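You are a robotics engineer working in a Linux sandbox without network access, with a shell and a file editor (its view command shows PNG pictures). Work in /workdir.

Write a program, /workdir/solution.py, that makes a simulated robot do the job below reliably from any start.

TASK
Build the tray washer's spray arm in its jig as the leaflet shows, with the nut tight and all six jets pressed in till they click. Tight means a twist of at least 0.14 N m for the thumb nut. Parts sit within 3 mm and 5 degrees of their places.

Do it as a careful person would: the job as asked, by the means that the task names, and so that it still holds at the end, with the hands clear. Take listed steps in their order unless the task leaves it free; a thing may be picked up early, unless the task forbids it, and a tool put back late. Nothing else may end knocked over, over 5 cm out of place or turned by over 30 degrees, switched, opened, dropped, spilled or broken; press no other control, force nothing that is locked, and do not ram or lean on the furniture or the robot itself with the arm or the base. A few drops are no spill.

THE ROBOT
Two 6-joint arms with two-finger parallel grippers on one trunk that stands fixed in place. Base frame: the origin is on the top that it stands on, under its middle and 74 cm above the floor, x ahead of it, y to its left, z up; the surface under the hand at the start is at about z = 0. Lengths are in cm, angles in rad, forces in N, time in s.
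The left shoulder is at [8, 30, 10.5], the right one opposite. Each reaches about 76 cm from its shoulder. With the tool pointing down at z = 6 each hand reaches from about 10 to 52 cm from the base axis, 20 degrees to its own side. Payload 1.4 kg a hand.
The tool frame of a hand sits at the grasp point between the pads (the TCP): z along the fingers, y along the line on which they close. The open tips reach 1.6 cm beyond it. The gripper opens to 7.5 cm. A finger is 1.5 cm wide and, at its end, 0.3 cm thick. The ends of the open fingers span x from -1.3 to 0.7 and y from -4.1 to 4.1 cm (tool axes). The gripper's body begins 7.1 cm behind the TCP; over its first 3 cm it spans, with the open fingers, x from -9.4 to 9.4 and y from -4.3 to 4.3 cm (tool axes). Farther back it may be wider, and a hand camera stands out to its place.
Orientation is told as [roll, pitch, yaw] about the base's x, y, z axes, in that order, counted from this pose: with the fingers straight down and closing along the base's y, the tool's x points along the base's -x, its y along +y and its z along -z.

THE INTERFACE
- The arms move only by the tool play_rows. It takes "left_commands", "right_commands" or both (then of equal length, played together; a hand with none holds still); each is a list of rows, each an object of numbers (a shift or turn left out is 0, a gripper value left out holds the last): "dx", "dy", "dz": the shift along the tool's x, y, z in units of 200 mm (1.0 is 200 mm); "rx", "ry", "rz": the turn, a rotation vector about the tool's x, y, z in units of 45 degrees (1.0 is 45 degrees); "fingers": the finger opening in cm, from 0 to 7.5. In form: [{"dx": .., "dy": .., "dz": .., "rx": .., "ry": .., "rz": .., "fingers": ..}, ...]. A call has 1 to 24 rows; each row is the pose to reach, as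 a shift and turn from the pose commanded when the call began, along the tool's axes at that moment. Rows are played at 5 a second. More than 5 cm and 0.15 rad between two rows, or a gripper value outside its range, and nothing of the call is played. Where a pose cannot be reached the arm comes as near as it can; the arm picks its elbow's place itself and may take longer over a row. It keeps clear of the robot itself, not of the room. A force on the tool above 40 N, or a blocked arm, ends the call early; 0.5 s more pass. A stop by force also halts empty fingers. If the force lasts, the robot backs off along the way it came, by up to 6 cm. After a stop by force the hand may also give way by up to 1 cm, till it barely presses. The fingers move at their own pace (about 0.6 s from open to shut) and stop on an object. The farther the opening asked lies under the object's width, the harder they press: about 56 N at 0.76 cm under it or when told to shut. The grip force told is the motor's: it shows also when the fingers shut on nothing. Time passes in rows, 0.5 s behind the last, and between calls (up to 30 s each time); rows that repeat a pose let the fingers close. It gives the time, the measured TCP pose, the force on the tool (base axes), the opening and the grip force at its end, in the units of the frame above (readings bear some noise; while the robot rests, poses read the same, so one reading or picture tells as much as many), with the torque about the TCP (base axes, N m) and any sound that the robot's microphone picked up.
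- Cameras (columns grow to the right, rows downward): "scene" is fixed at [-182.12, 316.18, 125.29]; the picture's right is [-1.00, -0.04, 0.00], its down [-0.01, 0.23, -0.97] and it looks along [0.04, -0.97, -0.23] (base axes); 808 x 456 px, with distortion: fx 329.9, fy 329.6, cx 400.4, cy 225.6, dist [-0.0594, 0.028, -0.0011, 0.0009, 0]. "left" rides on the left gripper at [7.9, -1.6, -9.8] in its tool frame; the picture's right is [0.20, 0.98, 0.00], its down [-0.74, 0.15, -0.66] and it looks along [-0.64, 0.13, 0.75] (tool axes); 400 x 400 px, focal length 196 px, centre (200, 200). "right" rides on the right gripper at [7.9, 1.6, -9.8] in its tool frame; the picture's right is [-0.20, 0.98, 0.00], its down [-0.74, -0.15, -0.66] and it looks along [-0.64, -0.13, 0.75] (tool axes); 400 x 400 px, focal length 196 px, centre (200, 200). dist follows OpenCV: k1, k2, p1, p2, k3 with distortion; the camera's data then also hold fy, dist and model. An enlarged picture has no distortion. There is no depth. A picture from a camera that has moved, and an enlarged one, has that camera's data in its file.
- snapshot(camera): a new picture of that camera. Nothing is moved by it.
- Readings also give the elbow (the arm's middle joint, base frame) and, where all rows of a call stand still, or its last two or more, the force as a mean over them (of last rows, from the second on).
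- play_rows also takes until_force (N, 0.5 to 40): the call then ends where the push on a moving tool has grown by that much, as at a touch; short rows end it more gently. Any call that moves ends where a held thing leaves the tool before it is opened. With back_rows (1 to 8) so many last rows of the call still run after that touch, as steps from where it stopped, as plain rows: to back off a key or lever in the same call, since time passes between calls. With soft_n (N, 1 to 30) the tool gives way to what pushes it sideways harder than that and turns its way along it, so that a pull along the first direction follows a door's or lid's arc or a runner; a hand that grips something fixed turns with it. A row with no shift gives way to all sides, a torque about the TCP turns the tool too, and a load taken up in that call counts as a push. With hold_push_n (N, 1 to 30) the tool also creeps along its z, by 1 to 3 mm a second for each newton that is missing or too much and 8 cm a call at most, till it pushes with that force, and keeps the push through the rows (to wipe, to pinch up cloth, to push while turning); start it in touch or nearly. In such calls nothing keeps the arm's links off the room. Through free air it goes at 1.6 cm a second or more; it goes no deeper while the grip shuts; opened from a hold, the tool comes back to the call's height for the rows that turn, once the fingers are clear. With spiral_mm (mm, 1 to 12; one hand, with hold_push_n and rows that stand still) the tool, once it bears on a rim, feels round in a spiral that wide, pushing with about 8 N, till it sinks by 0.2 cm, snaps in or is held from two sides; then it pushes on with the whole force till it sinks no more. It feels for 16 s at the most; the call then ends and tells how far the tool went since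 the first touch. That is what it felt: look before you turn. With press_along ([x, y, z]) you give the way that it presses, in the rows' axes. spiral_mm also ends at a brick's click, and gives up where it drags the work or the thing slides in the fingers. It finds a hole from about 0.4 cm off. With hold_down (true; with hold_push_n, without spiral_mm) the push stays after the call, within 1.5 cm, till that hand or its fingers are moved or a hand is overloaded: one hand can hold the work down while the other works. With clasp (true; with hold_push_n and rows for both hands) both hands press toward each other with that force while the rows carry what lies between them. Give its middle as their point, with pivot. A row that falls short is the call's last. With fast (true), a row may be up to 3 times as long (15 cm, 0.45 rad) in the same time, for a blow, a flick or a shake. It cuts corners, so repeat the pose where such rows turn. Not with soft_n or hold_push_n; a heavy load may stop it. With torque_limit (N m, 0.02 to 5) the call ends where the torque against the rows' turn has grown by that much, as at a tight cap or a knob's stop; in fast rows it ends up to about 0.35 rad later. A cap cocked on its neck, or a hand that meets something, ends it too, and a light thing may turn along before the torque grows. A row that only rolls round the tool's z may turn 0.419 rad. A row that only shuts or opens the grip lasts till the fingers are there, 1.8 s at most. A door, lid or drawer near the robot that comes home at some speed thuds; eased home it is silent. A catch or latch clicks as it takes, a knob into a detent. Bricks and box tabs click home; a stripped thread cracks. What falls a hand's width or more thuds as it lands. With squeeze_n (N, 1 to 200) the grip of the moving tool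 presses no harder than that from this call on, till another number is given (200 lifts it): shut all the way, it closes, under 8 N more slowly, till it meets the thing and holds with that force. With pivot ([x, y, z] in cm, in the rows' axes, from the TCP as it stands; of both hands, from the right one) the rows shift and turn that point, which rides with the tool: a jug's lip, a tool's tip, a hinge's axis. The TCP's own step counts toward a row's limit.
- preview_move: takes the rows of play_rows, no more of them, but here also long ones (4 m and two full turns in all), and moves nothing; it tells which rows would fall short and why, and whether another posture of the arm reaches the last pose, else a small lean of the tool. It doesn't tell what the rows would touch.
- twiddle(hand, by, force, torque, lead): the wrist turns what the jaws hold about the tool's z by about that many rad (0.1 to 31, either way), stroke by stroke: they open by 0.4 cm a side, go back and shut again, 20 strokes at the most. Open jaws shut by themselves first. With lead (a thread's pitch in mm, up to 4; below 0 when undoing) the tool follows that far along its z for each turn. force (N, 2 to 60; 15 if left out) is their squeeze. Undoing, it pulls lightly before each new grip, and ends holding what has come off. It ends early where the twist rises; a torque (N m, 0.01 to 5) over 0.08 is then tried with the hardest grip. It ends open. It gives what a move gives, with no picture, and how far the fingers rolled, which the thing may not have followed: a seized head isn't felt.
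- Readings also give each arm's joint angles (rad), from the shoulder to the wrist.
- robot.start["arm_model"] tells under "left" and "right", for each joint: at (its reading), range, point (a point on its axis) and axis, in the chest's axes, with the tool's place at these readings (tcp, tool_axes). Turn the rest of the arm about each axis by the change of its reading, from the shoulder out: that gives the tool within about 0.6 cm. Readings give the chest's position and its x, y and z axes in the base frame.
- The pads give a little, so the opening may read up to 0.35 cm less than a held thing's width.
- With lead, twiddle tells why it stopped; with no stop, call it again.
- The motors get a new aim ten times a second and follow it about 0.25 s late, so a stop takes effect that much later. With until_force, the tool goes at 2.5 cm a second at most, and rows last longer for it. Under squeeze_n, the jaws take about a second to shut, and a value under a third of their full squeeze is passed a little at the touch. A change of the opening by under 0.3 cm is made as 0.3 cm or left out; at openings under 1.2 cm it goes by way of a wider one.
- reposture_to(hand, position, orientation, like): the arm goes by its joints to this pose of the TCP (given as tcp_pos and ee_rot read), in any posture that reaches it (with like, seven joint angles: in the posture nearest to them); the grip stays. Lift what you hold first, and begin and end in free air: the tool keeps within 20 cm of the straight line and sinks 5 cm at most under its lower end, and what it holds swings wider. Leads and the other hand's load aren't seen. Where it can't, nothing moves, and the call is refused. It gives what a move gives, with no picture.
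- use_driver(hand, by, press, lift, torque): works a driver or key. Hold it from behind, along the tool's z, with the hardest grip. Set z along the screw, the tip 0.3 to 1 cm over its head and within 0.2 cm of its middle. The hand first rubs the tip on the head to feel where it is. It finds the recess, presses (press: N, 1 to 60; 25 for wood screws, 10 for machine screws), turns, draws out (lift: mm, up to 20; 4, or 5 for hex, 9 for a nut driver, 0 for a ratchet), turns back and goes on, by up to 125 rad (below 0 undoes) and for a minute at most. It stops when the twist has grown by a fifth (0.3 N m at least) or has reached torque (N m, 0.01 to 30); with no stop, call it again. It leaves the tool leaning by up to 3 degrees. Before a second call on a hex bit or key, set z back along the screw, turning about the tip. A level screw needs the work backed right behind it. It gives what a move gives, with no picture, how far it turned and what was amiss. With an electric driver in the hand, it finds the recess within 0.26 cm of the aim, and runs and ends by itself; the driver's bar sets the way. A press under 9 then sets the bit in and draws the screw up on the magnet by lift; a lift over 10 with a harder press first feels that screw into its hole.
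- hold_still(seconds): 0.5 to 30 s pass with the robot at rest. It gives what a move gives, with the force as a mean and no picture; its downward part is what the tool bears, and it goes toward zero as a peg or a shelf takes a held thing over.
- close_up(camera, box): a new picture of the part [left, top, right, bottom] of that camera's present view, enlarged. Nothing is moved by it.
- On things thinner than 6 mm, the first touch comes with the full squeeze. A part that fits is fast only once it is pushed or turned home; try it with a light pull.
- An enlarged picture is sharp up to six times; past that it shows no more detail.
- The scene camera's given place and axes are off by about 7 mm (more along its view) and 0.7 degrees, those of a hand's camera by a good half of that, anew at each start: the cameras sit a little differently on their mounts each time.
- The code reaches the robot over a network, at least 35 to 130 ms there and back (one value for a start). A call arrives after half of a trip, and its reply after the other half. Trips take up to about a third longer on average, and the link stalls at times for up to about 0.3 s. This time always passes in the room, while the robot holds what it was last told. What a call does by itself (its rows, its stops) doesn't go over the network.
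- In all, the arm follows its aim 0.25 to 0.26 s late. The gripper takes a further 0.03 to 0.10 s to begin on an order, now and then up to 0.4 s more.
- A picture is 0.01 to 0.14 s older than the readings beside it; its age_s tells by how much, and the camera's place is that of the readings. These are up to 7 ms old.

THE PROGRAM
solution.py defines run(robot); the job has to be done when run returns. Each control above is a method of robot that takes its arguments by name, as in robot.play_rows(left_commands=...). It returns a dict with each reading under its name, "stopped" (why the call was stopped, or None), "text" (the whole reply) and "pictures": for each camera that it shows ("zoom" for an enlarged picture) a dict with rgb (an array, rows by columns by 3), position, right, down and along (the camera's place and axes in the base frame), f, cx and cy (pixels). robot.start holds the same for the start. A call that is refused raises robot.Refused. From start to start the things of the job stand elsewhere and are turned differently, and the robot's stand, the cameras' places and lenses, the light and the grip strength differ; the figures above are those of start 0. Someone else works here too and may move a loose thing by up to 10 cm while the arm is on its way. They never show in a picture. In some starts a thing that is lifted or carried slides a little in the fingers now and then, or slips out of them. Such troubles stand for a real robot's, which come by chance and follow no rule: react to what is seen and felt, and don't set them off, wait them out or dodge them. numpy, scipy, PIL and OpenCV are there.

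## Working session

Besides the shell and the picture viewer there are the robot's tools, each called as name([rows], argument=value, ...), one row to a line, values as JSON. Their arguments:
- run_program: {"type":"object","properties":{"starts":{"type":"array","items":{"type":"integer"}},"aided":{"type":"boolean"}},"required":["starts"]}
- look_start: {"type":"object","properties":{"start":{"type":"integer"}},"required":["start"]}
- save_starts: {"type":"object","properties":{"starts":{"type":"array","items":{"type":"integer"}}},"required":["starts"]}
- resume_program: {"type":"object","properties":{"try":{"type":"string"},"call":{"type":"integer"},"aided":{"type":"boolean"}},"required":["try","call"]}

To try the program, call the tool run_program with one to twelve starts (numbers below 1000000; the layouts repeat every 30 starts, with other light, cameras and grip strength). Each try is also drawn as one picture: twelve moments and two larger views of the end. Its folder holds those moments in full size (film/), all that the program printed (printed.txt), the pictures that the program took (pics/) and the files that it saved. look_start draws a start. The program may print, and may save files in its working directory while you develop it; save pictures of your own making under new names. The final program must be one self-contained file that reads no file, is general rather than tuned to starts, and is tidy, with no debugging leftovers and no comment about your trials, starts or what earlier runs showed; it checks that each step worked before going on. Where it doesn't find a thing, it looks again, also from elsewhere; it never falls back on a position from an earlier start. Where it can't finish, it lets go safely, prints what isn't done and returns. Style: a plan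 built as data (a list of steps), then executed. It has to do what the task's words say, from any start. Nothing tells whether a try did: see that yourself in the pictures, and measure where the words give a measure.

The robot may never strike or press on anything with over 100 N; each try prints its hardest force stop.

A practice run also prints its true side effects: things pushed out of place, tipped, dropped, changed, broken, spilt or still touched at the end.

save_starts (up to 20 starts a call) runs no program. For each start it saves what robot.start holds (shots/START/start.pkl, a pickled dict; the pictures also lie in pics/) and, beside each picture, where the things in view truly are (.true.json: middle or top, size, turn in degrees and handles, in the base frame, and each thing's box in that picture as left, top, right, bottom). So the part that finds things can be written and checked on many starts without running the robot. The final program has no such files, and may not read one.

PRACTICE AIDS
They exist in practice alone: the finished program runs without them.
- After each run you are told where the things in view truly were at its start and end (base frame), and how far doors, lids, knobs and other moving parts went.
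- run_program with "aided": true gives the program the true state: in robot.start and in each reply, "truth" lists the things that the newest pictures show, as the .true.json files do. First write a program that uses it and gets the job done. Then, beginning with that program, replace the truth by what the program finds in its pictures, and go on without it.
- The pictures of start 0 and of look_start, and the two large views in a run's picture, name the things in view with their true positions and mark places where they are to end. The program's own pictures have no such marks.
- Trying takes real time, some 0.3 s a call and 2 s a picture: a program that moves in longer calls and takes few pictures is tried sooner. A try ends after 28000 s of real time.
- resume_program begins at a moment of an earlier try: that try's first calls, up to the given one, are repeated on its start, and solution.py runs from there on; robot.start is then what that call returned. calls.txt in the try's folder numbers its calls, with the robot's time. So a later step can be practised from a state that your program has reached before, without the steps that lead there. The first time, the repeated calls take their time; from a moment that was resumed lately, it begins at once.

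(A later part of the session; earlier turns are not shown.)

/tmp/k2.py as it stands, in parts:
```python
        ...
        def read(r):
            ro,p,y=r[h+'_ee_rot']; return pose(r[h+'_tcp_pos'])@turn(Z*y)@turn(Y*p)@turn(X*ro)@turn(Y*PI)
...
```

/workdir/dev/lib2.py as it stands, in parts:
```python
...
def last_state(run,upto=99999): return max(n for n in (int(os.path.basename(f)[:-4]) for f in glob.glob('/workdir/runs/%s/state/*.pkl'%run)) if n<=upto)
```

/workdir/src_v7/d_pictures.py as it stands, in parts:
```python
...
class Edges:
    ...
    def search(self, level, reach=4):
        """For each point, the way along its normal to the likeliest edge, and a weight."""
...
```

```bash
cd /workdir && cat src/c_estimation.py | sed -n 1,266p
```

```text
# ------------------------------------------------------------------------------------------------
# Kinematics and estimation
# ------------------------------------------------------------------------------------------------

def rotations(axis, angles):
    K = np.cross(np.eye(3), axis)
    angles = np.asarray(angles)[..., None, None]
    return np.eye(3) + np.sin(angles) * K + (1 - np.cos(angles)) * (K @ K)


def angle_about(axis, a, b):
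    """The turn about an axis that takes a toward b."""
    return np.arctan2(np.cross(a, b) @ axis, np.sum(a * b, -1) - (a @ axis) * (b @ axis))


class Chain:
    """The kinematics of an arm, for one posture or many at once."""

    USED = [0, 1, 3, 4, 5, 6]
    STIFFNESS = np.array([8000, 8000, 8000, 1000, 1000, 1000])      # of the motors, in N cm / rad

    def __init__(self, model, chest):
        self.at, self.range, point, axis = (np.array(model[key], float)[self.USED]
                                            for key in ("at", "range", "point", "axis"))
        self.point, self.axis = carry(chest, point), unit(axis) @ chest[:3, :3].T
        self.tool = chest @ pose(model["tcp"], squared(np.array(model["tool_axes"]).T))
        self.wrist = self.point[5] + self.axis[5] * (self.axis[5] @ (self.point[4] - self.point[5]))
        self.wrist_in_tool = inv(self.tool) @ np.r_[self.wrist, 1]

    def hinge(self, joint, angles):
        T = np.zeros(np.shape(angles) + (4, 4))
        T[..., :3, :3] = rotations(self.axis[joint], angles)
        T[..., :3, 3] = self.point[joint] - T[..., :3, :3] @ self.point[joint]
        T[..., 3, 3] = 1
        return T

    def links(self, q):
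        hinges = [self.hinge(j, q[..., j] - self.at[j]) for j in range(6)]
        return list(itertools.accumulate(hinges, np.matmul))

    def forward(self, q):
        return self.links(q)[-1] @ self.tool

    def inverse(self, T):
        """The joint angles with the elbow up; nan where the arm is too short."""
        point, axis, across = self.point, self.axis, self.axis[1]
        x0, z0 = self.tool[:3, 0], self.tool[:3, 2]
        wrist = (T @ self.wrist_in_tool)[..., :3]
        base = angle_about(axis[0], self.wrist - point[0], wrist - point[0])
        T = self.hinge(0, -base) @ T
        x, z, wrist = T[..., :3, 0], T[..., :3, 2], (T @ self.wrist_in_tool)[..., :3]
        sign = np.sign(across @ np.cross(axis[4], z0))
        side = np.arcsin(np.clip(sign * z @ across, -1, 1)) - np.arcsin(sign * z0 @ across)
        pitch = angle_about(across, rotations(axis[4], side) @ z0, z)
        reach = wrist + rotations(across, pitch) @ (point[3] - self.wrist) - point[1]
        upper, lower = point[2] - point[1], point[3] - point[2]
        cosine = (np.sum(reach ** 2, -1) - upper @ upper - lower @ lower) / (
            2 * norm(upper) * norm(lower))
        elbow = np.arccos(np.where(abs(cosine) < 1, cosine, np.nan))
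        elbow = elbow - angle_about(across, upper, lower)
        shoulder = angle_about(across, upper + rotations(across, elbow) @ lower, reach)
        back = rotations(axis[4], -side) @ rotations(across, -pitch)
        roll = angle_about(axis[5], x0, (back @ x[..., None])[..., 0])
        return self.at + np.stack([base, shoulder, elbow, pitch - shoulder - elbow, side, roll], -1)

    def lead(self, q, force):
        """How far the motors' aims must lead the joints for the pads to push with a force."""
        tools = self.forward(q[..., None, :] + 1e-4 * np.eye(7, 6, -1))
        work = (tools @ np.r_[PAD, 1])[..., :3] @ force
        return (work[..., 1:] - work[..., :1]) / 1e-4 / self.STIFFNESS

    def room(self, q):
        """How far the joints are from their nearest limit."""
        room = np.minimum(q - self.range[:, 0], self.range[:, 1] - q)
        room[..., 2] -= 0.35
        return np.nan_to_num(room.min(-1), nan=-1.0)


class Estimate:
    """A pose, or six joint errors, with a block in the belief's covariance."""

    def __init__(self, belief, value, spread):
        self.belief, self.value = belief, value
        self.index = len(belief.covariance) + np.arange(6)
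        belief.covariance = np.pad(belief.covariance, (0, 6))
        belief.estimates.append(self)
        self.loosen(spread)

    def correct(self, step):
        self.value = self.value + step if self.value.ndim == 1 else self.value @ nudge(step)

    def loosen(self, spread, axes=np.eye(3)):
        """Adds doubt: standard deviations along and about these axes."""
        root = np.kron(np.eye(2), axes) * spread
        self.belief.covariance[np.ix_(self.index, self.index)] += root @ root.T

    def fade(self, kept):
        """Keeps only a part of each error."""
        self.belief.covariance[self.index] *= np.reshape(kept, (-1, 1))
        self.belief.covariance[:, self.index] *= kept


class Belief:
    """An iterated Kalman filter over all estimates."""

    def __init__(self):
        self.estimates, self.covariance = [], np.zeros((0, 0))

    @staticmethod
    def slopes(function, estimates):
        value, columns = function(), []
        for estimate in estimates:
            kept = estimate.value
            for step in 1e-4 * np.eye(6):
                estimate.correct(step)
                columns.append((function() - value) / 1e-4)
                estimate.value = kept
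        return value, np.array(columns).T, np.concatenate([e.index for e in estimates])

    def doubt(self, relation, estimates):
        """The covariance of a pose that depends on some estimates."""
        back = inv(relation())
        _, J, index = self.slopes(lambda: six(back @ relation()), estimates)
        return J @ self.covariance[np.ix_(index, index)] @ J.T

    def recast(self, estimate, relation, estimates):
        """Makes an estimate the pose that depends on some estimates, with their errors."""
        value = relation()
        _, J, index = self.slopes(lambda: six(inv(value) @ relation()), estimates)
        rows = J @ self.covariance[index]
        rows[:, estimate.index] = rows[:, index] @ J.T
        self.covariance[estimate.index], self.covariance[:, estimate.index] = rows, rows.T
        estimate.value = value

    def absorb(self, residuals, estimates, widths=(np.inf, np.inf)):
        """Takes in residuals that should be 0 with variance 1; one round for each outlier width."""
        P, total = self.covariance, np.zeros(len(self.covariance))
        for width in widths:
            r, J, index = self.slopes(residuals, estimates)
            weighed = J.T / (1 + (r / width) ** 2) ** 2
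            information = weighed @ J
            gain = P[:, index] @ inv(np.eye(len(index)) + information @ P[np.ix_(index, index)])
            step = gain @ weighed @ (J @ total[index] - r) - total
            total += step
            for estimate in self.estimates:
                estimate.correct(step[estimate.index])
        P = P - gain @ information @ P[index]
        self.covariance = (P + P.T) / 2


class Thing(Estimate):
    """A thing in the room; its estimate is in the base frame, or in that of the holding hand."""

    def __init__(self, belief, kind, place, spread):
        super().__init__(belief, place, np.zeros(6))
        self.kind, self.shape = kind, SHAPES[kind]
        self.hand, self.grasp, self.seat, self.angle = None, None, None, 0.0
        self.inspected, self.in_the_way, self.setbacks, self.tried = False, False, 0, []
        self.put(place, spread)

    def put(self, place, spread):
        """Starts the estimate anew."""
        self.value = place
        self.fade(np.zeros(6))
        self.stir(spread)

    def stir(self, spread):
        """Adds doubt along and about the axes of the frame that the estimate is in."""
        self.loosen(spread, self.value[:3, :3].T)

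    def pass_to(self, hand):
        """Takes the estimate into the frame of a hand, or with None back to the base frame."""
        self.belief.recast(self, lambda: inv(hand.pose) @ self.pose if hand else self.pose,
                           (hand or self.hand).estimates + [self])
        self.hand = hand

    @property
    def pose(self):
        return self.hand.pose @ self.value if self.hand else self.value

    @property
    def middle(self):
        return carry(self.pose, self.shape.middle)

    @property
    def rest(self):
        """The number of the way in which it lies."""
        return int(np.argmax([rest[2, :3] @ self.pose[2, :3] for rest in RESTS[self.kind]]))

    @property
    def corners(self):
        return carry(self.pose, self.shape.corners)


def camera_pose(data):
    return pose(data["position"], squared(np.array([data[k] for k in ("right", "down", "along")]).T))


class Arm:
    """The readings of one arm, and the estimates of their errors."""

    PLAY = 0.0023                   # how far the base joint may trail its motor
    DRIFT = np.array([0.002, 0.003, 0.003, 0.003, 0.003, 0.003])    # errors that vary with posture

    def __init__(self, belief, start, name):
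        self.name, self.side, self.play = name, 1 if name == "left" else -1, 0.0
        chest = pose(start["chest position"], np.array(start["chest axes"]).T)
        self.chain = Chain(start["arm_model"][name], chest)
        self.joints = self.aim = self.drift_joints = self.chain.at
        self.way_out = None         # a free posture to go back to while the hand is close to things
        self.note(start)
        self.told_mount = inv(self.read) @ camera_pose(start["pictures"][name])
        self.mount = Estimate(belief, self.told_mount, (0.3, 0.3, 0.7, 0.006, 0.006, 0.006))
        self.offset = Estimate(belief, np.zeros(6), (0.012, 0.018, 0.018, 0.055, 0.055, 0.055))
        self.foot = pose(self.chain.point[0])
        self.stand = Estimate(belief, self.foot, (3, 3, 1.5, 0.01, 0.02, 1e-4))
        self.drift = Estimate(belief, np.zeros(6), self.DRIFT)
        self.estimates = [self.stand, self.offset, self.drift, self.mount]
        self.body = gripper_points(self.told_mount)
        self.cast = np.zeros(3, np.float32)
        self.anchor(belief)

    def anchor(self, belief):
        """Uses that the fingertips lie within some millimetres of where they are read."""
        belief.absorb(lambda: (self.pose - self.read)[:3, 3] / 0.5, self.estimates)

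    def note(self, reply):
        """Takes over the readings of a reply."""
        roll, pitch, yaw = reply[self.name + "_ee_rot"]
        self.read = (pose(reply[self.name + "_tcp_pos"]) @ turn(Z * yaw) @ turn(Y * pitch)
                     @ turn(X * roll) @ turn(Y * PI))
        coarse = np.array(reply[self.name + "_joint angles"])[Chain.USED]
        fine = self.chain.inverse(self.read)
        joints = fine if abs(fine - coarse).max() < 0.03 else coarse
        self.play = np.clip(self.play - joints[0] + self.joints[0], -self.PLAY, self.PLAY)
        self.joints = joints
        self.gap, self.grip = reply[self.name + "_finger_gap"], reply[self.name + "_finger_force"]
        self.force, self.torque = (np.array(reply[self.name + key]) for key in ("_force", "_ft_torque"))

    def wander(self, joints):
        """Forgets of the drift as much as the way to this posture calls for."""
        way = abs(joints - self.drift_joints)
        kept = np.exp(-way / 0.15 - way.max() / 0.6)
        self.drift.value, self.drift_joints = self.drift.value * kept, joints
        self.drift.fade(kept)
        self.drift.loosen(self.DRIFT * np.sqrt(1 - kept ** 2))

    def stray(self):
        """Allows for an unusual error at the present posture."""
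        self.drift.loosen(4 * self.DRIFT)

    def pose_at(self, joints, play=0.0):
        """Where the tool truly is at these joint readings."""
        joints = joints + self.offset.value + self.drift.value + play * np.eye(6)[0]
        return self.stand.value @ inv(self.foot) @ self.chain.forward(joints)

    def joints_for(self, poses):
        """The joint readings at which the tool truly has these poses."""
        joints = self.chain.inverse(self.foot @ inv(self.stand.value) @ poses)
        return joints - self.offset.value - self.drift.value

    @property
    def pose(self):
        return self.pose_at(self.joints, self.play)
```

```bash
cd /workdir && cat > /tmp/oor.py <<'E'
import re,glob,collections
for f in sorted(glob.glob('runs/0[2-3]*/replies.txt')):
    ev=[]
    for l in open(f):
        if 'out of reach' in l:
            m=re.search(r'(left|right) hand out of reach.*?\((row \d+): (.*?); short by ([\d.]+) cm and ([\d.]+) rad',l)
            if m: ev.append((int(l.split()[0]),m[1][0],m[3][-14:],float(m[4]),float(m[5])))
            else: ev.append((int(l.split()[0]),'?',l[l.index('out of reach'):][:150],0,0))
    if ev:
        c=collections.Counter(e[2] for e in ev)
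        print(f.split('/')[1],len(ev),dict(c),'max',max(e[3] for e in ev),[e[0] for e in ev][:6])
E
python /tmp/oor.py
```

```text
031_start5 3 {"e robot's body": 3} max 1.2 [170, 171, 172]
032_start10 5 {' the other arm': 3, 'm is stretched': 2} max 2.3 [638, 639, 642, 647, 648]
032_start12 23 {"e robot's body": 23} max 2.3 [586, 587, 588, 864, 865, 866]
032_start2 8 {"e robot's body": 8} max 0.8 [531, 536, 539, 540, 541, 542]
032_start3 10 {"e robot's body": 10} max 1.1 [99, 100, 101, 102, 104, 105]
032_start5 4 {"e robot's body": 4} max 2.4 [134, 135, 136, 137]
032_start9 1 {' the shoulder)': 1} max 1.1 [136]
034_start3 7 {"e robot's body": 7} max 0.8 [111, 113, 114, 115, 116, 118]
034_start7 16 {"e robot's body": 16} max 2.1 [228, 229, 230, 233, 234, 235]
034_start9 4 {' the shoulder)': 4} max 2.7 [129, 130, 131, 132]
035_start11 1 {"e robot's body": 1} max 0.4 [206]
035_start3 24 {"e robot's body": 24} max 1.3 [107, 108, 109, 111, 112, 113]
035_start32 4 {"e robot's body": 2, 'm this posture': 1, ' the shoulder)': 1} max 1.5 [560, 561, 583, 584]
035_start38 4 {' the shoulder)': 4} max 1.3 [350, 352, 353, 367]
035_start9 1 {' the shoulder)': 1} max 0.9 [129]
037_start3 3 {'m this posture': 1, "e robot's body": 2} max 3.2 [242, 243, 244]
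037_start33 12 {"e robot's body": 11, 'm this posture': 1} max 2.0 [104, 108, 109, 110, 111, 113]
037_start40 128 {"e robot's body": 69, ' the shoulder)': 9, ' the other arm': 50} max 2.1 [2066, 2067, 2068, 2069, 2070, 2217]
038_start46 5 {' the shoulder)': 2, 'm this posture': 3} max 2.6 [423, 593, 651, 652, 653]
038_start49 16 {"e robot's body": 16} max 1.3 [534, 536, 537, 538, 539, 540]
038_start60 6 {"e robot's body": 6} max 0.5 [497, 498, 499, 500, 502, 503]
038_start61 6 {' the shoulder)': 6} max 2.0 [839, 840, 842, 844, 845, 849]
038_start65 15 {"e robot's body": 15} max 1.2 [882, 883, 884, 885, 886, 887]
039_start24 357 {"e robot's body": 71, ' the shoulder)': 54, 'm this posture': 1, ' the other arm': 231} max 3.1 [179, 180, 182, 183, 198, 636]
```

```bash
cd /workdir && cat dev/lib2.py dev/replay.py; cat > /tmp/oor2.py <<'E'
import re,glob,collections,ast,sys
exec(open('dev/lib2.py').read())
for run in ['037_start3','037_start33','037_start40','038_start49','038_start60','038_start65','039_start24','038_start46','038_start61']:
    B=last_state(run) if False else None
    last=-99
    for l in open('runs/%s/replies.txt'%run):
        if 'out of reach' in l:
            m=re.search(r'(left|right) hand out of reach.*?\((row \d+): (.*?); short by ([\d.]+) cm and ([\d.]+) rad',l)
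            n=int(l.split()[0])
            if n-last<12: last=n; continue
            last=n; h=m[1]
            g=lambda k: ast.literal_eval(re.search(h+'_'+k+r': (\[.*?\])',l)[1])
            print(run,n,h[0],m[3][-22:],m[4],g('tcp_pos'),g('ee_rot'),np.round(g('joint angles'),2))
E
python /tmp/oor2.py 2>&1 | cut -c1-200 | head -60
```

```text
exec(open('/workdir/dev/lib.py').read())
_s=say
exec(compile(open('/workdir/dev/hooks.py').read(),'hooks','exec'))
say=_s; Scene.fit=_fit; _D['robot']=None
_U.find_class=lambda s,m,n: globals()[n] if m.startswith('<') or m=='__main__' else pickle.Unpickler.find_class(s,m,n)
def state(run,call): return _U(open('/workdir/runs/%s/state/%d.pkl'%(run,call),'rb')).load()
import re
def pictures(run,B,first=1):
    """call number -> Picture, rebuilt from replies.txt and pics/ (play state is tracked by fresh readings)"""
    d='/workdir/runs/%s/'%run; A={a.name:a for a in B.arms}; out={}
    files=sorted((f for f in glob.glob(d+'pics/*.png') if not os.path.basename(f).startswith('000')),key=lambda f:int(os.path.basename(f).split('_')[0]))
    play={h:0. for h in A}; j0={}; gap={}; jt={}
    for l in open(d+'replies.txt'):
        n,c=l.split()[:2]
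        if 'left_tcp_pos' in l:
            for h in A:
                q=eval(re.search(h+r'_joint angles: (\[.*?\])',l).group(1))[0]; play[h]=np.clip(play[h]-q+j0.get(h,q),-Arm.PLAY,Arm.PLAY); j0[h]=q
                g=lambda k: eval(re.search(h+'_'+k+r': (\[.*?\])',l).group(1)); r,p_,y=g('ee_rot'); jt[h]=A[h].chain.inverse(pose(g('tcp_pos'))@turn(Z*y)@turn(Y*p_)@turn(X*r)@turn(Y*PI)); co=np.array(g('joint angles'))[Chain.USED]
                if not abs(jt[h]-co).max()<.03: jt[h]=co
                gap[h]=float(re.search(h+r'_finger_gap: (\S+)',l).group(1))
        if c in('snapshot','close_up'):
            h=re.search(r"'camera': '(\w+)'",l).group(1); f=files.pop(0); J=json.load(open(f[:-3]+'json'))
            J['rgb']=cv2.imread(f)[:,:,::-1]; p=Picture(A[h],J); p.play=play[h]; p.gap=gap[h]; p.joints=jt[h]; p.told=camera_pose(J); out[int(n)]=p
    return out
def old(run,call):
    B=state(run,call); B.scene.__dict__.setdefault('fallen',set())
    for t in B.scene.things: t.__dict__.setdefault('in_the_way',False)
    return B
def last_state(run,upto=99999): return max(n for n in (int(os.path.basename(f)[:-4]) for f in glob.glob('/workdir/runs/%s/state/*.pkl'%run)) if n<=upto)
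exec(open('/workdir/dev/lib2.py').read())
import ast
class Halt(BaseException): pass
class Fake:
    class Refused(Exception): pass
    def __init__(s,run,at,upto):
        d='/workdir/runs/%s/'%run; s.n,s.upto,s.R=at,upto,{}
        files=sorted((f for f in glob.glob(d+'pics/*.png') if not os.path.basename(f).startswith('000')),key=lambda f:int(os.path.basename(f).split('_')[0]))
        for l in open(d+'replies.txt'):
            n,c=l.split()[:2]; s.R[int(n)]=(c,l,files.pop(0) if c in('snapshot','close_up') else None)
    def __getattr__(s,control):
        def f(**kw):
            s.n+=1
            if s.n>s.upto: raise Halt
            if s.n not in s.R: raise s.Refused('x')
            c,l,file=s.R[s.n]
            if c!=control: print('DIVERGED at',s.n,c,control); raise Halt
            text=l[l.index('} ')+2:].replace(' | ','\n'); r=dict(text=text,stopped=next((x for x in text.split('\n') if x.startswith('stopped')),None))
            for x in text.split('\n'):
                k,_,v=x.partition(': ')
                try: r[k]=ast.literal_eval(v.strip())
                except Exception: pass
            if file:
                J=json.load(open(file[:-3]+'json')); J['rgb']=cv2.imread(file)[:,:,::-1]; r['pictures']={'zoom':J,kw['camera']:J}
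            return r
        return f
Body.call=_call; mark=lambda *a:0
FITS=[]
_Fit=Fit.__init__
def replay(run,upto,keep=lambda n:False):
    """runs the program on the recorded replies from the last step's start up to a call; FITS gets (call,picture,thing,problem,fit)"""
    m=[(int(l.split()[0]),int(l.split()[3])) for l in open('/workdir/runs/%s/log.txt'%run) if 'MARK STEP' in l and int(l.split()[0])<upto][-1]
    B=state(run,m[0]); B.robot=R=Fake(run,m[0],upto)
    for t in B.scene.things: t.__dict__.setdefault('angle',0.)
    def fit(self,picture,thing):
        f=_fit(self,picture,thing)
        if keep(R.n) and f.expected>=30:
            rel,es=self.relation(picture,thing); T=rel()
            FITS.append((R.n,picture,thing,(picture,thing.shape,COLOURS.get(thing.kind),T,2*self.belief.doubt(rel,es)+np.diag(np.repeat([0.04,0.004],3)**2),self.blockers(picture,thing.shape,T,[thing])),f))
        return f
    Scene.fit=fit
    try: execute(B,PLAN[m[1]:])
    except Halt: pass
    Scene.fit=_fit
    return B
def show(F,sc=1):
    n,p,t,pr,f=F; d=six(inv(pr[3])@f.pose); print(n,t.kind,'q %.2f strain %.1f'%(f.quality,f.strain),'step',d[:3],np.degrees(d[3:]),'sd',np.sqrt(np.diag(pr[4]))*np.repeat([1,57],3))
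    return [draw(p,[(pr[1],T,pr[5])],sc) for T in (pr[3],f.pose)]
037_start3 242 l pose from this posture 0.3 [15.45, 16.79, 59.17] [-2.238, -0.819, 1.275] [ 1.55 -0.82  0.    1.49  0.34  2.22  0.27]
037_start33 104 r  meet the robot's body 1.2 [13.68, -21.45, 8.11] [-0.005, 0.398, -0.595] [ 0.17 -0.28  0.    2.38  1.35  1.31  0.72]
037_start33 442 l pose from this posture 2.0 [12.86, 13.88, 57.25] [1.77, -0.319, -3.028] [ 1.87 -0.72  0.    1.32  0.76  2.04 -1.34]
037_start40 2066 l  meet the robot's body 0.5 [26.34, -16.92, 7.72] [-0.104, 0.691, 3.026] [ 1.44  0.85  0.    1.07  1.14  2.26 -1.81]
037_start40 2217 l  meet the robot's body 0.3 [26.55, -17.26, 7.61] [-0.082, 0.704, 3.044] [ 1.44  0.86  0.    1.07  1.12  2.27 -1.81]
037_start40 2248 l  meet the robot's body 1.3 [26.14, -17.12, 7.99] [-0.077, 0.693, 3.049] [ 1.44  0.85  0.    1.07  1.14  2.26 -1.8 ]
037_start40 2285 l  meet the robot's body 0.7 [26.39, -16.7, 7.42] [-0.079, 0.689, 3.042] [ 1.44  0.83  0.    1.13  1.09  2.26 -1.81]
037_start40 2308 l  meet the robot's body 0.3 [26.36, -16.39, 8.2] [-0.049, 0.825, 3.06] [ 1.46  0.78  0.    1.25  0.96  2.39 -1.8 ]
037_start40 2913 l  meet the robot's body 0.6 [26.18, -17.01, 7.68] [-0.089, 0.677, 3.03] [ 1.44  0.84  0.    1.08  1.13  2.25 -1.81]
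037_start40 3027 l  meet the robot's body 1.3 [26.33, -17.25, 7.56] [-0.074, 0.672, 3.049] [ 1.43  0.86  0.    1.06  1.14  2.24 -1.81]
037_start40 3059 l  meet the robot's body 0.8 [26.31, -17.34, 7.43] [-0.068, 0.674, 3.051] [ 1.43  0.85  0.    1.07  1.12  2.24 -1.81]
037_start40 3079 l  meet the robot's body 1.0 [26.62, -17.18, 8.19] [-0.052, 0.841, 3.068] [ 1.46  0.83  0.    1.18  1.    2.41 -1.79]
037_start40 3281 l uld meet the other arm 0.3 [26.38, -17.41, 8.54] [-0.143, 0.883, 2.997] [ 1.47  0.88  0.    1.1   1.09  2.46 -1.78]
037_start40 3334 l uld meet the other arm 1.2 [26.37, -17.17, 8.43] [-0.15, 0.852, 2.986] [ 1.47  0.87  0.    1.11  1.09  2.43 -1.79]
037_start40 3368 l uld meet the other arm 0.7 [26.22, -17.32, 8.47] [-0.159, 0.86, 2.981] [ 1.47  0.88  0.    1.09  1.11  2.44 -1.78]
037_start40 3408 l uld meet the other arm 1.2 [26.14, -17.08, 8.36] [-0.138, 0.864, 2.997] [ 1.47  0.86  0.    1.13  1.07  2.44 -1.78]
037_start40 3448 l  meet the robot's body 0.8 [25.93, -16.94, 7.84] [-0.045, 0.815, 3.044] [ 1.47  0.79  0.    1.25  0.96  2.38 -1.82]
037_start40 3537 l  meet the robot's body 1.1 [26.17, -16.85, 8.51] [-0.082, 0.677, 3.032] [ 1.44  0.82  0.    1.09  1.14  2.25 -1.82]
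038_start49 534 l  meet the robot's body 0.5 [3.28, 15.86, 6.01] [-0.079, -0.096, -1.358] [ 1.62 -0.43  0.    2.41  1.05  1.52  0.26]
038_start60 497 l  meet the robot's body 0.4 [8.14, 7.65, 4.12] [-0.064, -0.661, -1.646] [ 1.34 -0.58  0.    2.66  0.44  1.32 -0.25]
038_start65 882 r  meet the robot's body 0.4 [8.37, 1.87, 5.71] [-0.035, 0.249, -0.601] [1.24 0.12 0.   2.03 0.95 1.32 1.84]
039_start24 179 r  meet the robot's body 0.3 [4.1, -12.9, 3.27] [0.073, 0.004, -0.427] [ 1.46 -0.5   0.    2.57  1.    1.59  1.88]
039_start24 198 r pose from this posture 1.4 [22.18, -24.28, 44.0] [-1.541, -0.89, 2.058] [ 0.14 -0.95  0.    1.7   0.84  1.2  -0.69]
039_start24 636 r uld meet the other arm 3.1 [24.59, 16.26, 15.42] [-0.337, 0.853, 2.704] [ 1.51  0.86  0.    0.87  1.34  2.47 -1.38]
039_start24 673 r uld meet the other arm 1.2 [25.11, 15.57, 9.15] [-0.155, 0.827, 2.885] [ 1.49  0.85  0.    1.1   1.15  2.41 -1.48]
039_start24 698 r uld meet the other arm 0.6 [25.01, 15.38, 9.92] [-0.142, 0.845, 2.889] [ 1.49  0.86  0.    1.07  1.2   2.42 -1.47]
039_start24 725 r uld meet the other arm 1.0 [24.97, 15.67, 9.94] [-0.164, 0.843, 2.869] [ 1.49  0.86  0.    1.06  1.19  2.43 -1.46]
039_start24 751 r uld meet the other arm 0.5 [25.03, 15.92, 10.0] [-0.154, 0.841, 2.883] [ 1.49  0.87  0.    1.04  1.2   2.42 -1.47]
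039_start24 777 r uld meet the other arm 0.3 [25.27, 15.87, 10.01] [-0.154, 0.839, 2.882] [ 1.49  0.87  0.    1.04  1.2   2.42 -1.48]
039_start24 805 r uld meet the other arm 0.7 [25.2, 15.75, 9.96] [-0.164, 0.838, 2.875] [ 1.49  0.86  0.    1.07  1.18  2.42 -1.48]
039_start24 832 r uld meet the other arm 1.1 [25.26, 15.49, 9.92] [-0.164, 0.839, 2.873] [ 1.49  0.84  0.    1.09  1.17  2.42 -1.48]
039_start24 875 r  meet the robot's body 0.7 [24.97, 15.6, 9.65] [-0.152, 0.847, 3.03] [ 1.49  0.7   0.    1.35  0.89  2.41 -1.69]
039_start24 905 r  meet the robot's body 0.4 [24.8, 15.52, 9.62] [-0.159, 0.838, 3.021] [ 1.49  0.7   0.    1.35  0.9   2.4  -1.68]
039_start24 934 r  meet the robot's body 0.5 [24.63, 15.67, 9.64] [-0.142, 0.841, 3.035] [ 1.5   0.71  0.    1.34  0.92  2.41 -1.68]
039_start24 964 r  meet the robot's body 1.2 [24.87, 15.8, 9.62] [-0.145, 0.845, 3.033] [ 1.49  0.72  0.    1.33  0.91  2.41 -1.69]
039_start24 994 r  meet the robot's body 1.2 [24.98, 15.86, 9.6] [-0.15, 0.843, 3.026] [ 1.49  0.72  0.    1.32  0.92  2.41 -1.68]
039_start24 1023 r  meet the robot's body 0.4 [25.08, 15.67, 9.63] [-0.15, 0.842, 3.032] [ 1.49  0.7   0.    1.35  0.9   2.4  -1.7 ]
039_start24 1053 r  meet the robot's body 0.6 [25.13, 15.54, 9.64] [-0.143, 0.845, 3.028] [ 1.49  0.71  0.    1.34  0.91  2.41 -1.69]
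039_start24 1083 r  meet the robot's body 0.5 [24.59, 15.36, 9.66] [-0.157, 0.85, 3.026] [ 1.5   0.69  0.    1.37  0.89  2.42 -1.68]
039_start24 1113 r  meet the robot's body 0.3 [24.47, 15.56, 9.63] [-0.138, 0.84, 3.042] [ 1.5   0.71  0.    1.34  0.92  2.4  -1.68]
039_start24 1143 r  meet the robot's body 0.7 [24.38, 15.87, 9.61] [-0.14, 0.843, 3.041] [ 1.5   0.72  0.    1.32  0.93  2.41 -1.68]
039_start24 1172 r  meet the robot's body 1.0 [24.5, 16.0, 9.59] [-0.159, 0.841, 3.025] [ 1.5   0.72  0.    1.33  0.91  2.41 -1.68]
039_start24 1202 r  meet the robot's body 1.3 [24.86, 16.03, 9.62] [-0.159, 0.848, 3.019] [ 1.5   0.72  0.    1.32  0.91  2.41 -1.68]
039_start24 1231 r  meet the robot's body 0.7 [25.2, 15.97, 9.6] [-0.154, 0.838, 3.028] [ 1.48  0.72  0.    1.33  0.9   2.4  -1.7 ]
039_start24 1260 r  meet the robot's body 0.9 [25.24, 15.7, 9.6] [-0.149, 0.84, 3.032] [ 1.48  0.71  0.    1.34  0.89  2.4  -1.7 ]
039_start24 1291 r  meet the robot's body 1.2 [25.17, 15.52, 9.61] [-0.145, 0.84, 3.037] [ 1.48  0.7   0.    1.36  0.89  2.4  -1.7 ]
039_start24 1319 r  meet the robot's body 0.7 [25.01, 15.22, 9.62] [-0.159, 0.843, 3.021] [ 1.49  0.69  0.    1.38  0.88  2.41 -1.69]
039_start24 1373 r uld meet the other arm 1.0 [26.39, 17.24, 12.22] [-0.517, 0.733, 2.472] [ 1.47  0.9   0.    0.89  1.19  2.43 -1.28]
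039_start24 1403 r uld meet the other arm 0.8 [25.07, 15.86, 9.88] [-0.129, 0.84, 2.91] [ 1.49  0.87  0.    1.04  1.21  2.42 -1.48]
039_start24 1432 r uld meet the other arm 0.4 [25.1, 15.68, 9.86] [-0.152, 0.836, 2.885] [ 1.49  0.86  0.    1.07  1.19  2.42 -1.48]
039_start24 1458 r uld meet the other arm 0.9 [24.99, 15.96, 9.9] [-0.162, 0.843, 2.878] [ 1.49  0.87  0.    1.05  1.19  2.42 -1.47]
039_start24 1484 r uld meet the other arm 0.8 [25.26, 16.03, 9.92] [-0.152, 0.834, 2.89] [ 1.49  0.87  0.    1.04  1.19  2.41 -1.49]
039_start24 1508 r uld meet the other arm 0.3 [25.39, 16.03, 9.95] [-0.154, 0.836, 2.887] [ 1.48  0.87  0.    1.04  1.19  2.42 -1.49]
039_start24 1538 r uld meet the other arm 1.2 [25.35, 15.71, 9.85] [-0.153, 0.838, 2.892] [ 1.48  0.85  0.    1.09  1.16  2.42 -1.5 ]
039_start24 1564 r uld meet the other arm 1.2 [25.14, 15.62, 9.83] [-0.145, 0.833, 2.894] [ 1.49  0.85  0.    1.07  1.18  2.41 -1.48]
039_start24 1606 r uld meet the other arm 0.6 [25.17, 16.22, 10.09] [-0.15, 0.833, 2.895] [ 1.49  0.87  0.    1.02  1.2   2.41 -1.49]
039_start24 1654 r uld meet the other arm 0.3 [25.18, 15.92, 9.9] [-0.139, 0.836, 2.899] [ 1.49  0.87  0.    1.04  1.2   2.41 -1.48]
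039_start24 1681 r uld meet the other arm 0.4 [25.18, 16.21, 10.1] [-0.145, 0.839, 2.889] [ 1.49  0.89  0.    1.    1.23  2.42 -1.48]
039_start24 1731 r uld meet the other arm 1.3 [25.45, 16.07, 9.9] [-0.152, 0.843, 2.892] [ 1.48  0.87  0.    1.04  1.18  2.42 -1.49]
039_start24 1762 r uld meet the other arm 1.3 [25.33, 15.87, 9.8] [-0.155, 0.825, 2.885] [ 1.48  0.86  0.    1.06  1.18  2.41 -1.49]
```

```bash
cd /workdir && grep -n "MARK STEP" runs/039_start25/log.txt | cut -c1-100 | sed -n 10,18p; awk '/MARK STEP 12/,/MARK STEP 13/' runs/039_start25/log.txt | grep -E "push|eased|seated|touch|grip" | cut -c1-130 | head -60
```

```text
589:611 MARK STEP 9 press a blue jet in clock 822 real 1029 cpu 66
666:669 MARK STEP 10 press a blue jet in clock 892 real 1113 cpu 73
764:766 MARK STEP 11 press a blue jet in clock 1009 real 1240 cpu 82
861:859 MARK STEP 12 press a blue jet in clock 1116 real 1351 cpu 90
995:994 MARK STEP 13 press a red jet in clock 1268 real 1520 cpu 98
1076:1059 MARK STEP 14 press a red jet in clock 1348 real 1615 cpu 102
1181:1148 MARK STEP 15 take the hands clear clock 1452 real 1731 cpu 109
873 # grip blue jet 1.85 1.91 [-0.11 -0.05 -0.21  0.   -0.01 -0.  ]
878 #  touch left 3.26 lag 0.07 [-0.08 -0.13  0.02  0.   -0.    0.  ] [ 0.6  2.  -0.2]
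879 #  touch left 2.87 lag 0.00 [ 0.03  0.09 -0.01 -0.    0.    0.  ] [ 0.2  0.7 -0.6]
880 #  touch left 2.72 lag 0.15 [-0.01  0.02  0.    0.   -0.   -0.  ] [-0.3 -0.1  0.4]
881 #  touch left 2.36 lag 0.09 [ 0.01  0.04 -0.    0.    0.   -0.  ] [-0.3  0.2  0.5]
882 #  touch left 2.15 lag 0.18 [-0.03 -0.07  0.01  0.   -0.   -0.  ] [-0.2  0.3  0.4]
883 #  touch left 1.77 lag 0.10 [ 0.04  0.02 -0.01 -0.    0.   -0.  ] [0.8 0.  0.2]
884 #  touch left 1.54 lag 0.17 [ 0.   -0.06 -0.    0.   -0.   -0.  ] [-0.1  0.2  0.3]
885 #  touch left 1.23 lag 0.16 [-0.   -0.05  0.    0.   -0.    0.  ] [-0.1 -0.3  1.5]
886 #  touch left 0.88 lag 0.11 [ 0.06  0.09 -0.01 -0.   -0.   -0.  ] [2.9 3.5 0.8]
887 #  touch left 0.64 lag 0.17 [-0.13  0.02  0.03 -0.   -0.   -0.  ] [ 1.  -0.2  0.5]
888 #  touch left 0.27 lag 0.10 [-0.05  0.13  0.01 -0.   -0.   -0.  ] [-0.2 -0.1 -0.1]
889 #  touch left 0.07 lag 0.21 [-0.12  0.05  0.02  0.   -0.01 -0.  ] [ 0.6 -0.3  0.8]
890 #  touch left -0.12 lag 0.31 [-0.1   0.08  0.02 -0.   -0.    0.  ] [-0.2 -2.1  2.4]
891 #  touch left -0.13 lag 0.60 [-0.09  0.07  0.02 -0.    0.    0.  ] [-0.5 -0.6  3.9]
892 #  touch left -0.14 lag 0.89 [-0.11  0.08  0.02 -0.    0.    0.  ] [-0.6 -1.   5.4]
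893 #  touch left -0.15 lag 1.18 [-0.13  0.1   0.03  0.   -0.    0.  ] [-0.1 -0.1  9. ]
910 # grip blue jet 1.85 1.91 [-0.01 -0.09 -0.04  0.   -0.    0.  ]
931 #  touch left 1.15 lag 0.14 [ 0.01  0.15  0.01 -0.    0.01  0.  ] [  0.2 -10.4   1. ]
932 #  touch left 1.03 lag 0.33 [-0.    0.1  -0.   -0.01  0.    0.  ] [-0.2  1.4  0.9]
933 #  touch left 1.01 lag 0.60 [-0.    0.08 -0.   -0.01  0.   -0.01] [-0.5  2.4 -0.8]
934 #  touch left 0.97 lag 0.86 [-0.01  0.1  -0.01 -0.01  0.   -0.01] [-0.6  2.   0.9]
935 #  touch left 0.94 lag 1.13 [ 0.01  0.07  0.01 -0.    0.01 -0.01] [0.5 2.5 1.2]
936 #  touch left 0.93 lag 1.42 [-0.    0.05 -0.   -0.    0.   -0.01] [-0.5 -0.6  3. ]
937 #  touch left 0.90 lag 1.69 [-0.    0.04 -0.   -0.01  0.01  0.  ] [-0.7  0.   2.5]
938 #  touch left 0.87 lag 1.96 [ 0.01  0.03  0.01 -0.    0.01 -0.  ] [-0.8  2.9  3.4]
939 #  push 5 left 0.73 [-0.03  0.11 -0.03 -0.   -0.    0.  ] [0.6 2.6 5. ] 
940 #  push 7 left 0.42 [-0.06  0.04 -0.06  0.   -0.01  0.  ] [-1.5  8.2  6. ] 
941 #  push 7 left 0.45 [-0.05  0.03 -0.05  0.   -0.    0.  ] [0.  0.4 7.4] 
942 #  push 9 left 0.30 [-0.06  0.04 -0.06 -0.   -0.01 -0.  ] [-0.4 -2.9 10.2] 
943 #  push 11 left 0.19 [-0.07  0.03 -0.07 -0.   -0.01 -0.  ] [ 0.2 -0.2 11.1] 
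944 #  push 13 left 0.08 [-0.08  0.05 -0.09 -0.   -0.01 -0.  ] [-0.6  0.8 13.6] 
945 #  push 15 left -0.07 [-0.1   0.05 -0.11 -0.   -0.01 -0.  ] [ 0.3 -1.6 15.3] 
947 # eased 0.62 [ 0.   3.6 -0.7]
948 #  push 5 left 0.37 [-0.15  0.06 -0.17 -0.    0.01 -0.  ] [-1.3 -3.   5.8] 
949 #  push 5 left 0.36 [-0.13  0.04 -0.15 -0.    0.01 -0.  ] [-1.4 -3.9  5.8] 
950 #  push 7 left 0.24 [-0.14  0.06 -0.16 -0.    0.01  0.  ] [-0.8  1.7  6.4] 
951 #  push 9 left 0.15 [-0.16  0.1  -0.18 -0.    0.    0.  ] [-0.2 -2.3 10. ] 
952 #  push 11 left 0.09 [-0.17  0.1  -0.19 -0.    0.    0.  ] [ 0.  -0.1 11.9] 
953 #  push 13 left -0.01 [-0.18  0.12 -0.2  -0.   -0.    0.  ] [-1.1  1.7 12.7] 
955 # eased 0.60 [-0.9  4.2 -0.8]
959 # seated [-0.01 -0.02  0.36  0.   -0.01  0.  ]
965 # grip blue jet 1.82 1.97 [-0.03  0.   -0.07 -0.   -0.01  0.  ]
966 #  push 5 left 0.09 [-0.07  0.05 -0.08 -0.01  0.   -0.  ] [ 0.9 -2.8  5.9] 
967 #  push 5 left 0.06 [-0.06  0.05 -0.07 -0.01  0.   -0.  ] [-1.2 -1.7  5.9] 
968 #  push 7 left 0.02 [-0.06  0.05 -0.07 -0.01  0.   -0.  ] [-0.1 -2.4  7.8] 
969 #  push 9 left -0.07 [-0.07  0.06 -0.08 -0.01  0.   -0.01] [-0.2 -4.4 10. ] 
970 #  push 11 left -0.17 [-0.08  0.05 -0.09 -0.01 -0.   -0.  ] [ 0.4 -1.6 11.9] 
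973 # eased 0.34 [-0.8  5.   0.3]
979 # seated [-0.07  0.    0.32 -0.01 -0.03  0.  ]
982 # grip blue jet 1.82 1.94 [ 0.05 -0.06  0.04 -0.    0.01  0.  ]
983 #  push 5 left -0.01 [-0.15  0.16 -0.17 -0.01  0.01 -0.01] [-0.4  0.1  4.3] 
984 #  push 5 left -0.01 [-0.15  0.16 -0.16 -0.01  0.01 -0.01] [-0.9 -0.6  5. ] 
985 #  push 7 left -0.09 [-0.17  0.16 -0.19 -0.01  0.   -0.01] [-0.5  5.9  6.4] 
986 #  push 9 left -0.14 [-0.18  0.18 -0.2  -0.01  0.   -0.  ] [ 0.3 -2.2  9.5] 
987 #  push 11 left -0.21 [-0.2   0.19 -0.22 -0.01  0.   -0.  ] [-0.9  0.8 11.8] 
989 # eased 0.31 [ 0.6  1.3 -0.1]
994 # seated [-0.05 -0.04  0.33 -0.   -0.03  0.  ]
```

```bash
cd /workdir && awk '/MARK STEP 8/,/MARK STEP 9/' runs/039_start25/log.txt | grep -E "push|eased|seated|grip" | cut -c1-130 | tail -22; ls runs/039_start25; for r in runs/039_start2[0-9] runs/039_start7* runs/038*; do echo $r $(awk '/MARK STEP 7/,/MARK STEP 9/' $r/log.txt | grep seated | sed -E 's/.*\[ *([^ ]+) .*/\1/' | tr '\n' ' '); done
```

```text
514 MARK STEP 8 push an end stopper in clock 701 real 880 cpu 55
528 # grip stopper 1.85 1.91 [ 0.05  0.08 -0.05 -0.01  0.01  0.  ]
567 # grip stopper 2.50 2.56 [-0.04 -0.05  0.03  0.   -0.01 -0.  ]
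597 #  push 5 left 2.57 [-0.02 -0.02 -0.04 -0.    0.01 -0.  ] [-1.8  5.4  0.5] 
598 #  push 7 left 2.49 [-0.04  0.03 -0.07 -0.    0.    0.  ] [-0.3  8.1  0.7] 
599 #  push 9 left 2.27 [-0.07  0.2  -0.13 -0.01 -0.    0.  ] [1.5 8.2 0.3] 
600 #  push 11 left 1.41 [-0.13  0.26 -0.25 -0.01 -0.03  0.02] [1.9 8.1 0.4] 
601 #  push 11 left 0.68 [-0.14  0.21 -0.25 -0.01 -0.03  0.01] [0.2 9.1 0. ] 
602 #  push 11 left 0.11 [-0.14  0.23 -0.26 -0.01 -0.03  0.01] [-2.1 10.4 -0.1] 
603 #  push 11 left -0.38 [-0.13  0.23 -0.24 -0.01 -0.02  0.01] [-1.4 10.8 -0.6] 
604 #  push 11 left -0.46 [-0.12  0.23 -0.23 -0.01 -0.    0.01] [-1.1 13.3 -0.6] 
605 #  push 13 left -0.54 [-0.14  0.28 -0.26 -0.01 -0.    0.01] [ 1.3 11.9  2.2] 
606 #  push 15 left -0.58 [-0.15  0.31 -0.27 -0.01 -0.    0.01] [ 1.9 14.3  2.7] 
607 #  push 17 left -0.65 [-0.15  0.37 -0.28 -0.01 -0.    0.01] [ 1.2 16.9  2.1] 
608 # eased -0.24 [-1.   1.4 -0.2]
611 # seated [ 0.28  0.04  0.06 -0.01  0.02 -0.01]
calls.txt
film
film.png
fits
log.txt
moves.pkl
pics
printed.txt
replies.txt
solution.py
state
runs/039_start20 -0.05 -0.05
runs/039_start21 0.34 -0.03
runs/039_start22 -0.21 -0.07 -1.38 -0.05
runs/039_start23 0.26 -0.04
runs/039_start24 -0.05 -0.07
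runs/039_start25 -0.06 0.28
runs/039_start26
runs/039_start27 0.24 -0.03
runs/039_start28 -0.03 0.3
runs/039_start29 -0.05 0.3
runs/039_start70 0.34 0.42
runs/039_start73 -0.08 0.28
runs/038_start40 -0.08 0.29
runs/038_start43
runs/038_start46
runs/038_start48
runs/038_start49
runs/038_start60
runs/038_start61 0.23 -0.04
runs/038_start62
runs/038_start64
runs/038_start65 -0.03 0.23
runs/038_start66 0.38 -0.11
runs/038_start68
```

```bash
cd /workdir && ls runs/*/truth.txt | tail -14; cat dev/tu.py; cat runs/039_start70/printed.txt | tail -5; sed -n 1,150p src/b_models.py
```

```text
runs/037_start45/truth.txt
runs/037_start47/truth.txt
runs/038_start40/truth.txt
runs/038_start43/truth.txt
runs/038_start46/truth.txt
runs/038_start48/truth.txt
runs/038_start49/truth.txt
runs/038_start60/truth.txt
runs/038_start61/truth.txt
runs/038_start62/truth.txt
runs/038_start64/truth.txt
runs/038_start65/truth.txt
runs/038_start66/truth.txt
runs/038_start68/truth.txt
import sys
# tu.py RUN FROM TO name : truth of a thing, when it changes
run,a,b,name=sys.argv[1:5]; last=None
for l in open('/workdir/runs/%s/truth.txt'%run):
    n=int(l.split()[0])
    if int(a)<=n<=int(b):
        t=[x[1:4] for x in eval(l[l.index('['):]) if name in x[0] and 'holder' not in x[0]]
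        if t and t!=last: print(n,str(t).replace(' ','')); last=t
The spray arm is built.


# ------------------------------------------------------------------------------------------------
# The things of the job and the gripper
# ------------------------------------------------------------------------------------------------

LYING = turn(Y * PI / 2)            # takes a body about z to one about x
PLATE, SEAT, TUBE_SIDE, TUBE_END = 1.2, 3.8, 2.6, 18.0
HOLES = {"blue jet": (-10.5, -5.5, 5.5, 10.5), "red jet": (-16.2, 16.2)}
JETS = {"blue jet": dict(tip=0.3, stem=0.44, length=0.9, radius=0.955, body=1.3, cap=0.56),
        "red jet": dict(tip=0.435, stem=0.575, length=1.8, radius=1.1, body=1.3, cap=0.69)}
JET_HEIGHT = 1.8                    # from a jet's shoulder to its top
PLUG, HEAD = 3.3, 1.5               # lengths of a stopper's two parts
TIP = 1.35                          # the fingers' ends on the tool's z
PAD = np.array([-0.05, 0, TIP - 0.55])          # the point of the pads that a grasp aims with


def jet_shape(tip, stem, length, radius, body, cap):
    return Shape([lathe((tip, -length), (stem, 0.19 - length), (stem, 0), (radius, 0),
                        (radius, body), (cap, JET_HEIGHT), corners=24)],
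                 [(circle(0.21, z=JET_HEIGHT, corners=12), Z)], blunt=0.75)


def stopper_shape():
    sections = [(0.905, 1.27, -HEAD), (0.905, 1.27, 0), (0.94, 0.955, 0), (0.94, 0.955, PLUG - 0.3),
                (0.79, 0.78, PLUG)]
    body = stack(*[(-h, h, -w, w, z) for h, w, z in sections])
    return Shape([carry(LYING, body)], [(circle(0.66, x=1.88, z=0.94), Z)])


def tube_shape(upright=True):
    half = TUBE_SIDE / 2
    holes = [(0, 0.85)] + [(x, JETS[k]["stem"] + 0.035) for k in HOLES for x in HOLES[k]]
    holes = [(circle(r, x=x, z=TUBE_SIDE, corners=24), 0.3) for x, r in holes if upright]
    bore = block(1.98, 1.98, 0, 1)[0]
    rims = [(carry(shift(end * TUBE_END, 0, half) @ LYING, bore), end * X) for end in (-1, 1)]
    return Shape([block(2 * TUBE_END, TUBE_SIDE, 0, TUBE_SIDE)], rims, holes, step=0.25,
                 visible=lambda x, y, z: z > (0.2 if upright else -1), shiny=True, glancing=(-0.06, 0.17))


def axle_shape(lowest):
    shaft = lathe((0.8, 1.34), (0.8, 5.0), (0.645, 5.3), (0.395, 5.3), (0.395, 6.62), (0.295, 6.8),
                  corners=24)
    return Shape([block(3.54, 3.54, 0, 1.34), shaft], visible=lambda x, y, z: z > lowest, shiny=True)


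def jig_shape():
    wall = stack((1.86, 2.45, -1.845, 1.845, PLATE), (1.86, 2.45, -1.845, 1.845, 1.81),
                 (2.11, 2.45, -1.845, 1.845, 2.19))
    seat = stack((12.8, 13.97, -1.37, 1.37, PLATE), (12.8, 13.97, -1.37, 1.37, SEAT - 0.02))
    ear = stack((12.8, 13.97, 1.37, 2.05, PLATE), (12.8, 13.97, 1.37, 2.05, 4.71),
                (12.8, 13.97, 1.775, 2.05, 5.31))
    end = [seat, ear, ear * [1, -1, 1], block(2.28, 2.35, 0, 0.42, x=15.95)]
    bodies = [block(29.61, 7.87, 0, PLATE)] + [carry(turn(Z * k * PI / 2), wall) for k in range(4)]
    bodies += [carry(turn(Z * k * PI), body) for k in range(2) for body in end]
    return Shape(bodies, step=0.25, visible=lambda x, y, z: z > 0.2)


# Sections of a finger: way back from its end, x of both edges, y of the pad at both, thickness.
FINGER = np.array([(0.0, 0.7, -0.52, 0, 0, 0.285), (2.725, 0.71, -2.83, 0.04, 0.07, 0.77),
                   (5.1, 0.75, -4.97, 0.1, 0.235, 1.73), (7.04, 0.88, -9.3, 0.35, 0.67, 2.4),
                   (8.05, 0.88, -9.3, 0.35, 0.67, 2.4)])


@functools.lru_cache(maxsize=64)
def gripper_shape(gap):
    """Both fingers at an opening."""
    finger = np.array([[(far, pad_far, -back), (near, pad, -back), (near, outer, -back),
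                        (far, outer, -back)] for back, near, far, pad, pad_far, outer in FINGER])
    finger += [0, gap / 2, TIP]
    return Shape([finger, finger * [1, -1, 1]], step=0.25, visible=lambda x, y, z: z > -6.3)


def gripper_points(camera):
    """Points on the shut gripper, the way each moves as it opens, and the spare room it needs."""
    finger = []
    for back in (0, 0.35, 0.8, 1.3, 2, 2.7, 3.5, 4.3, 5.1, 6, 7):
        near, far, pad, _, outer = (np.interp(back, FINGER[:, 0], column) for column in FINGER.T[1:])
        finger += [(x, y, TIP - back) for x in np.linspace(far, near, 3 + int(back))
                   for y in (pad, outer)]
    finger = np.array(finger)
    palm = [(x, y, z) for x in np.linspace(-9.4, 1.3, 7) for y in np.linspace(-5.6, 5.6, 7)
            for z in (-6.6, -10.0) if z > -7 or abs(y) > 5 or abs(x + 4.05) > 5]
    lens = carry(camera, list(itertools.product((-1.4, 0, 1.4), (-1.4, 0, 1.4), (-2.2, 0.3))))
    rest = np.vstack([palm, circle(4, -4.4, 0, -13, 12), lens])
    points = np.vstack([finger, finger * [1, -1, 1], rest])
    opening = np.repeat([Y / 2, -Y / 2, 0 * Y], [len(finger), len(finger), len(rest)], axis=0)
    return points, opening, 0.03 * (TIP - points[:, 2])


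PALM = Shape([stack((-9.4, 1.3, -5.6, 5.6, -11.0), (-9.4, 1.3, -5.6, 5.6, -6.6))], step=1.0)
SITE = Shape([block(43, 8.6, -1, 9)], step=4.0)     # the room that the work in the jig takes

SHAPES = {
    "jig": jig_shape(),
    "tube": tube_shape(),
    "axle": axle_shape(0.2),
    "ring": Shape([lathe((1.64, 0), (1.7, 0.06), (1.7, 1.14), (1.64, 1.2))],
                  [(circle(0.85, z=1.2), Z)]),
    "nut": Shape([lathe((0.87, 0), (0.87, 0.53), (1.52, 0.53), (1.52, 1.52), (1.45, 1.6))],
                 [(circle(0.437, z=1.6, corners=16), Z)]),
    "stopper": stopper_shape(),
    "holder": Shape([block(15.2, 10, 0, 2.4)], step=0.4),
    "leaflet": Shape([stack((-9.65, 9.65, -21, 21, 0), (5.3, 5.9, -21, 21, 26.5))], step=1.0,
                     visible=lambda x, y, z: x < -9.5 + 0.565 * z),
    "pole": Shape([lathe((5.8, 0), (5.8, 4.5), corners=16), lathe((4.5, 4.5), (4.5, 45), corners=8)],
                  step=1.0),
    "foot": Shape([block(7.6, 20.4, 0, 2.1), lathe((4.6, 2.1), (4.6, 15), corners=8)], step=1.0),
    "guard": Shape([block(4.2, 18, -2, 4.8), lathe((4.5, -2), (4.5, 15.5), corners=12) + 0.5 * X],
                   step=4.0),       # round a foot: the robot does not let a hand in there
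    **{kind: jet_shape(**size) for kind, size in JETS.items()},
}
ROLLED_TUBE = tube_shape(upright=False)
FITTED = {"axle": axle_shape(1.4)}  # shapes of which less shows once they are in their seat
COLOURS = {"axle": "yellow", "stopper": "yellow", "blue jet": "blue", "red jet": "red",
           "ring": "white", "nut": "black"}
HUES = ("red", "blue", "yellow")    # the colours that stand out against everything
COUNTS = {"axle": 1, "ring": 1, "nut": 1, "stopper": 2, "blue jet": 4, "red jet": 2}
ROUND = ("ring", "nut", *JETS)      # the same at any turn about their z


def toppled(kind, rotation):
    """The pose of a thing that lies on the table, turned so, with its middle over the origin."""
    x, y, _ = carry(rotation, SHAPES[kind].middle)
    return shift(-x, -y, -carry(rotation, SHAPES[kind].corners)[:, 2].min()) @ rotation


# The ways in which a thing can lie: first the usual one, then those that a fall may leave it in.
RESTS = {kind: [np.eye(4)] for kind in SHAPES}
RESTS["stopper"] = [shift(z=0.94)]
RESTS.update({kind: [shift(-0.6, 0, size["radius"]) @ LYING] for kind, size in JETS.items()})
for _kind, _turns in {
        "axle": [turn(Y * 1.83)], "ring": [LYING], "nut": [LYING, turn(Y * PI)],
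        "stopper": [turn(Y * 0.1) @ turn(X * PI / 2), turn(Y * 0.1) @ turn(-X * PI / 2),
                    turn(X * PI), inv(LYING)],
        "tube": [turn(X * PI / 2), turn(-X * PI / 2), turn(X * PI)],
        **{kind: [turn(Y * PI), turn(Y * 2.245)] for kind in JETS}}.items():
    RESTS[_kind] += [toppled(_kind, rotation) for rotation in _turns]


def spot_at(x, y, yaw, z=0.0):
    return shift(x, y, z) @ turn(Z * yaw)


def off_rest(kind, place):
    """The least turn that makes a thing lie in its usual way."""
    up, usual = place[2, :3], RESTS[kind][0][2, :3]
    if kind in ROUND:
        return abs(np.arccos(np.clip(up[2], -1, 1)) - np.arccos(usual[2]))
    return np.arccos(np.clip(up @ usual, -1, 1))
```

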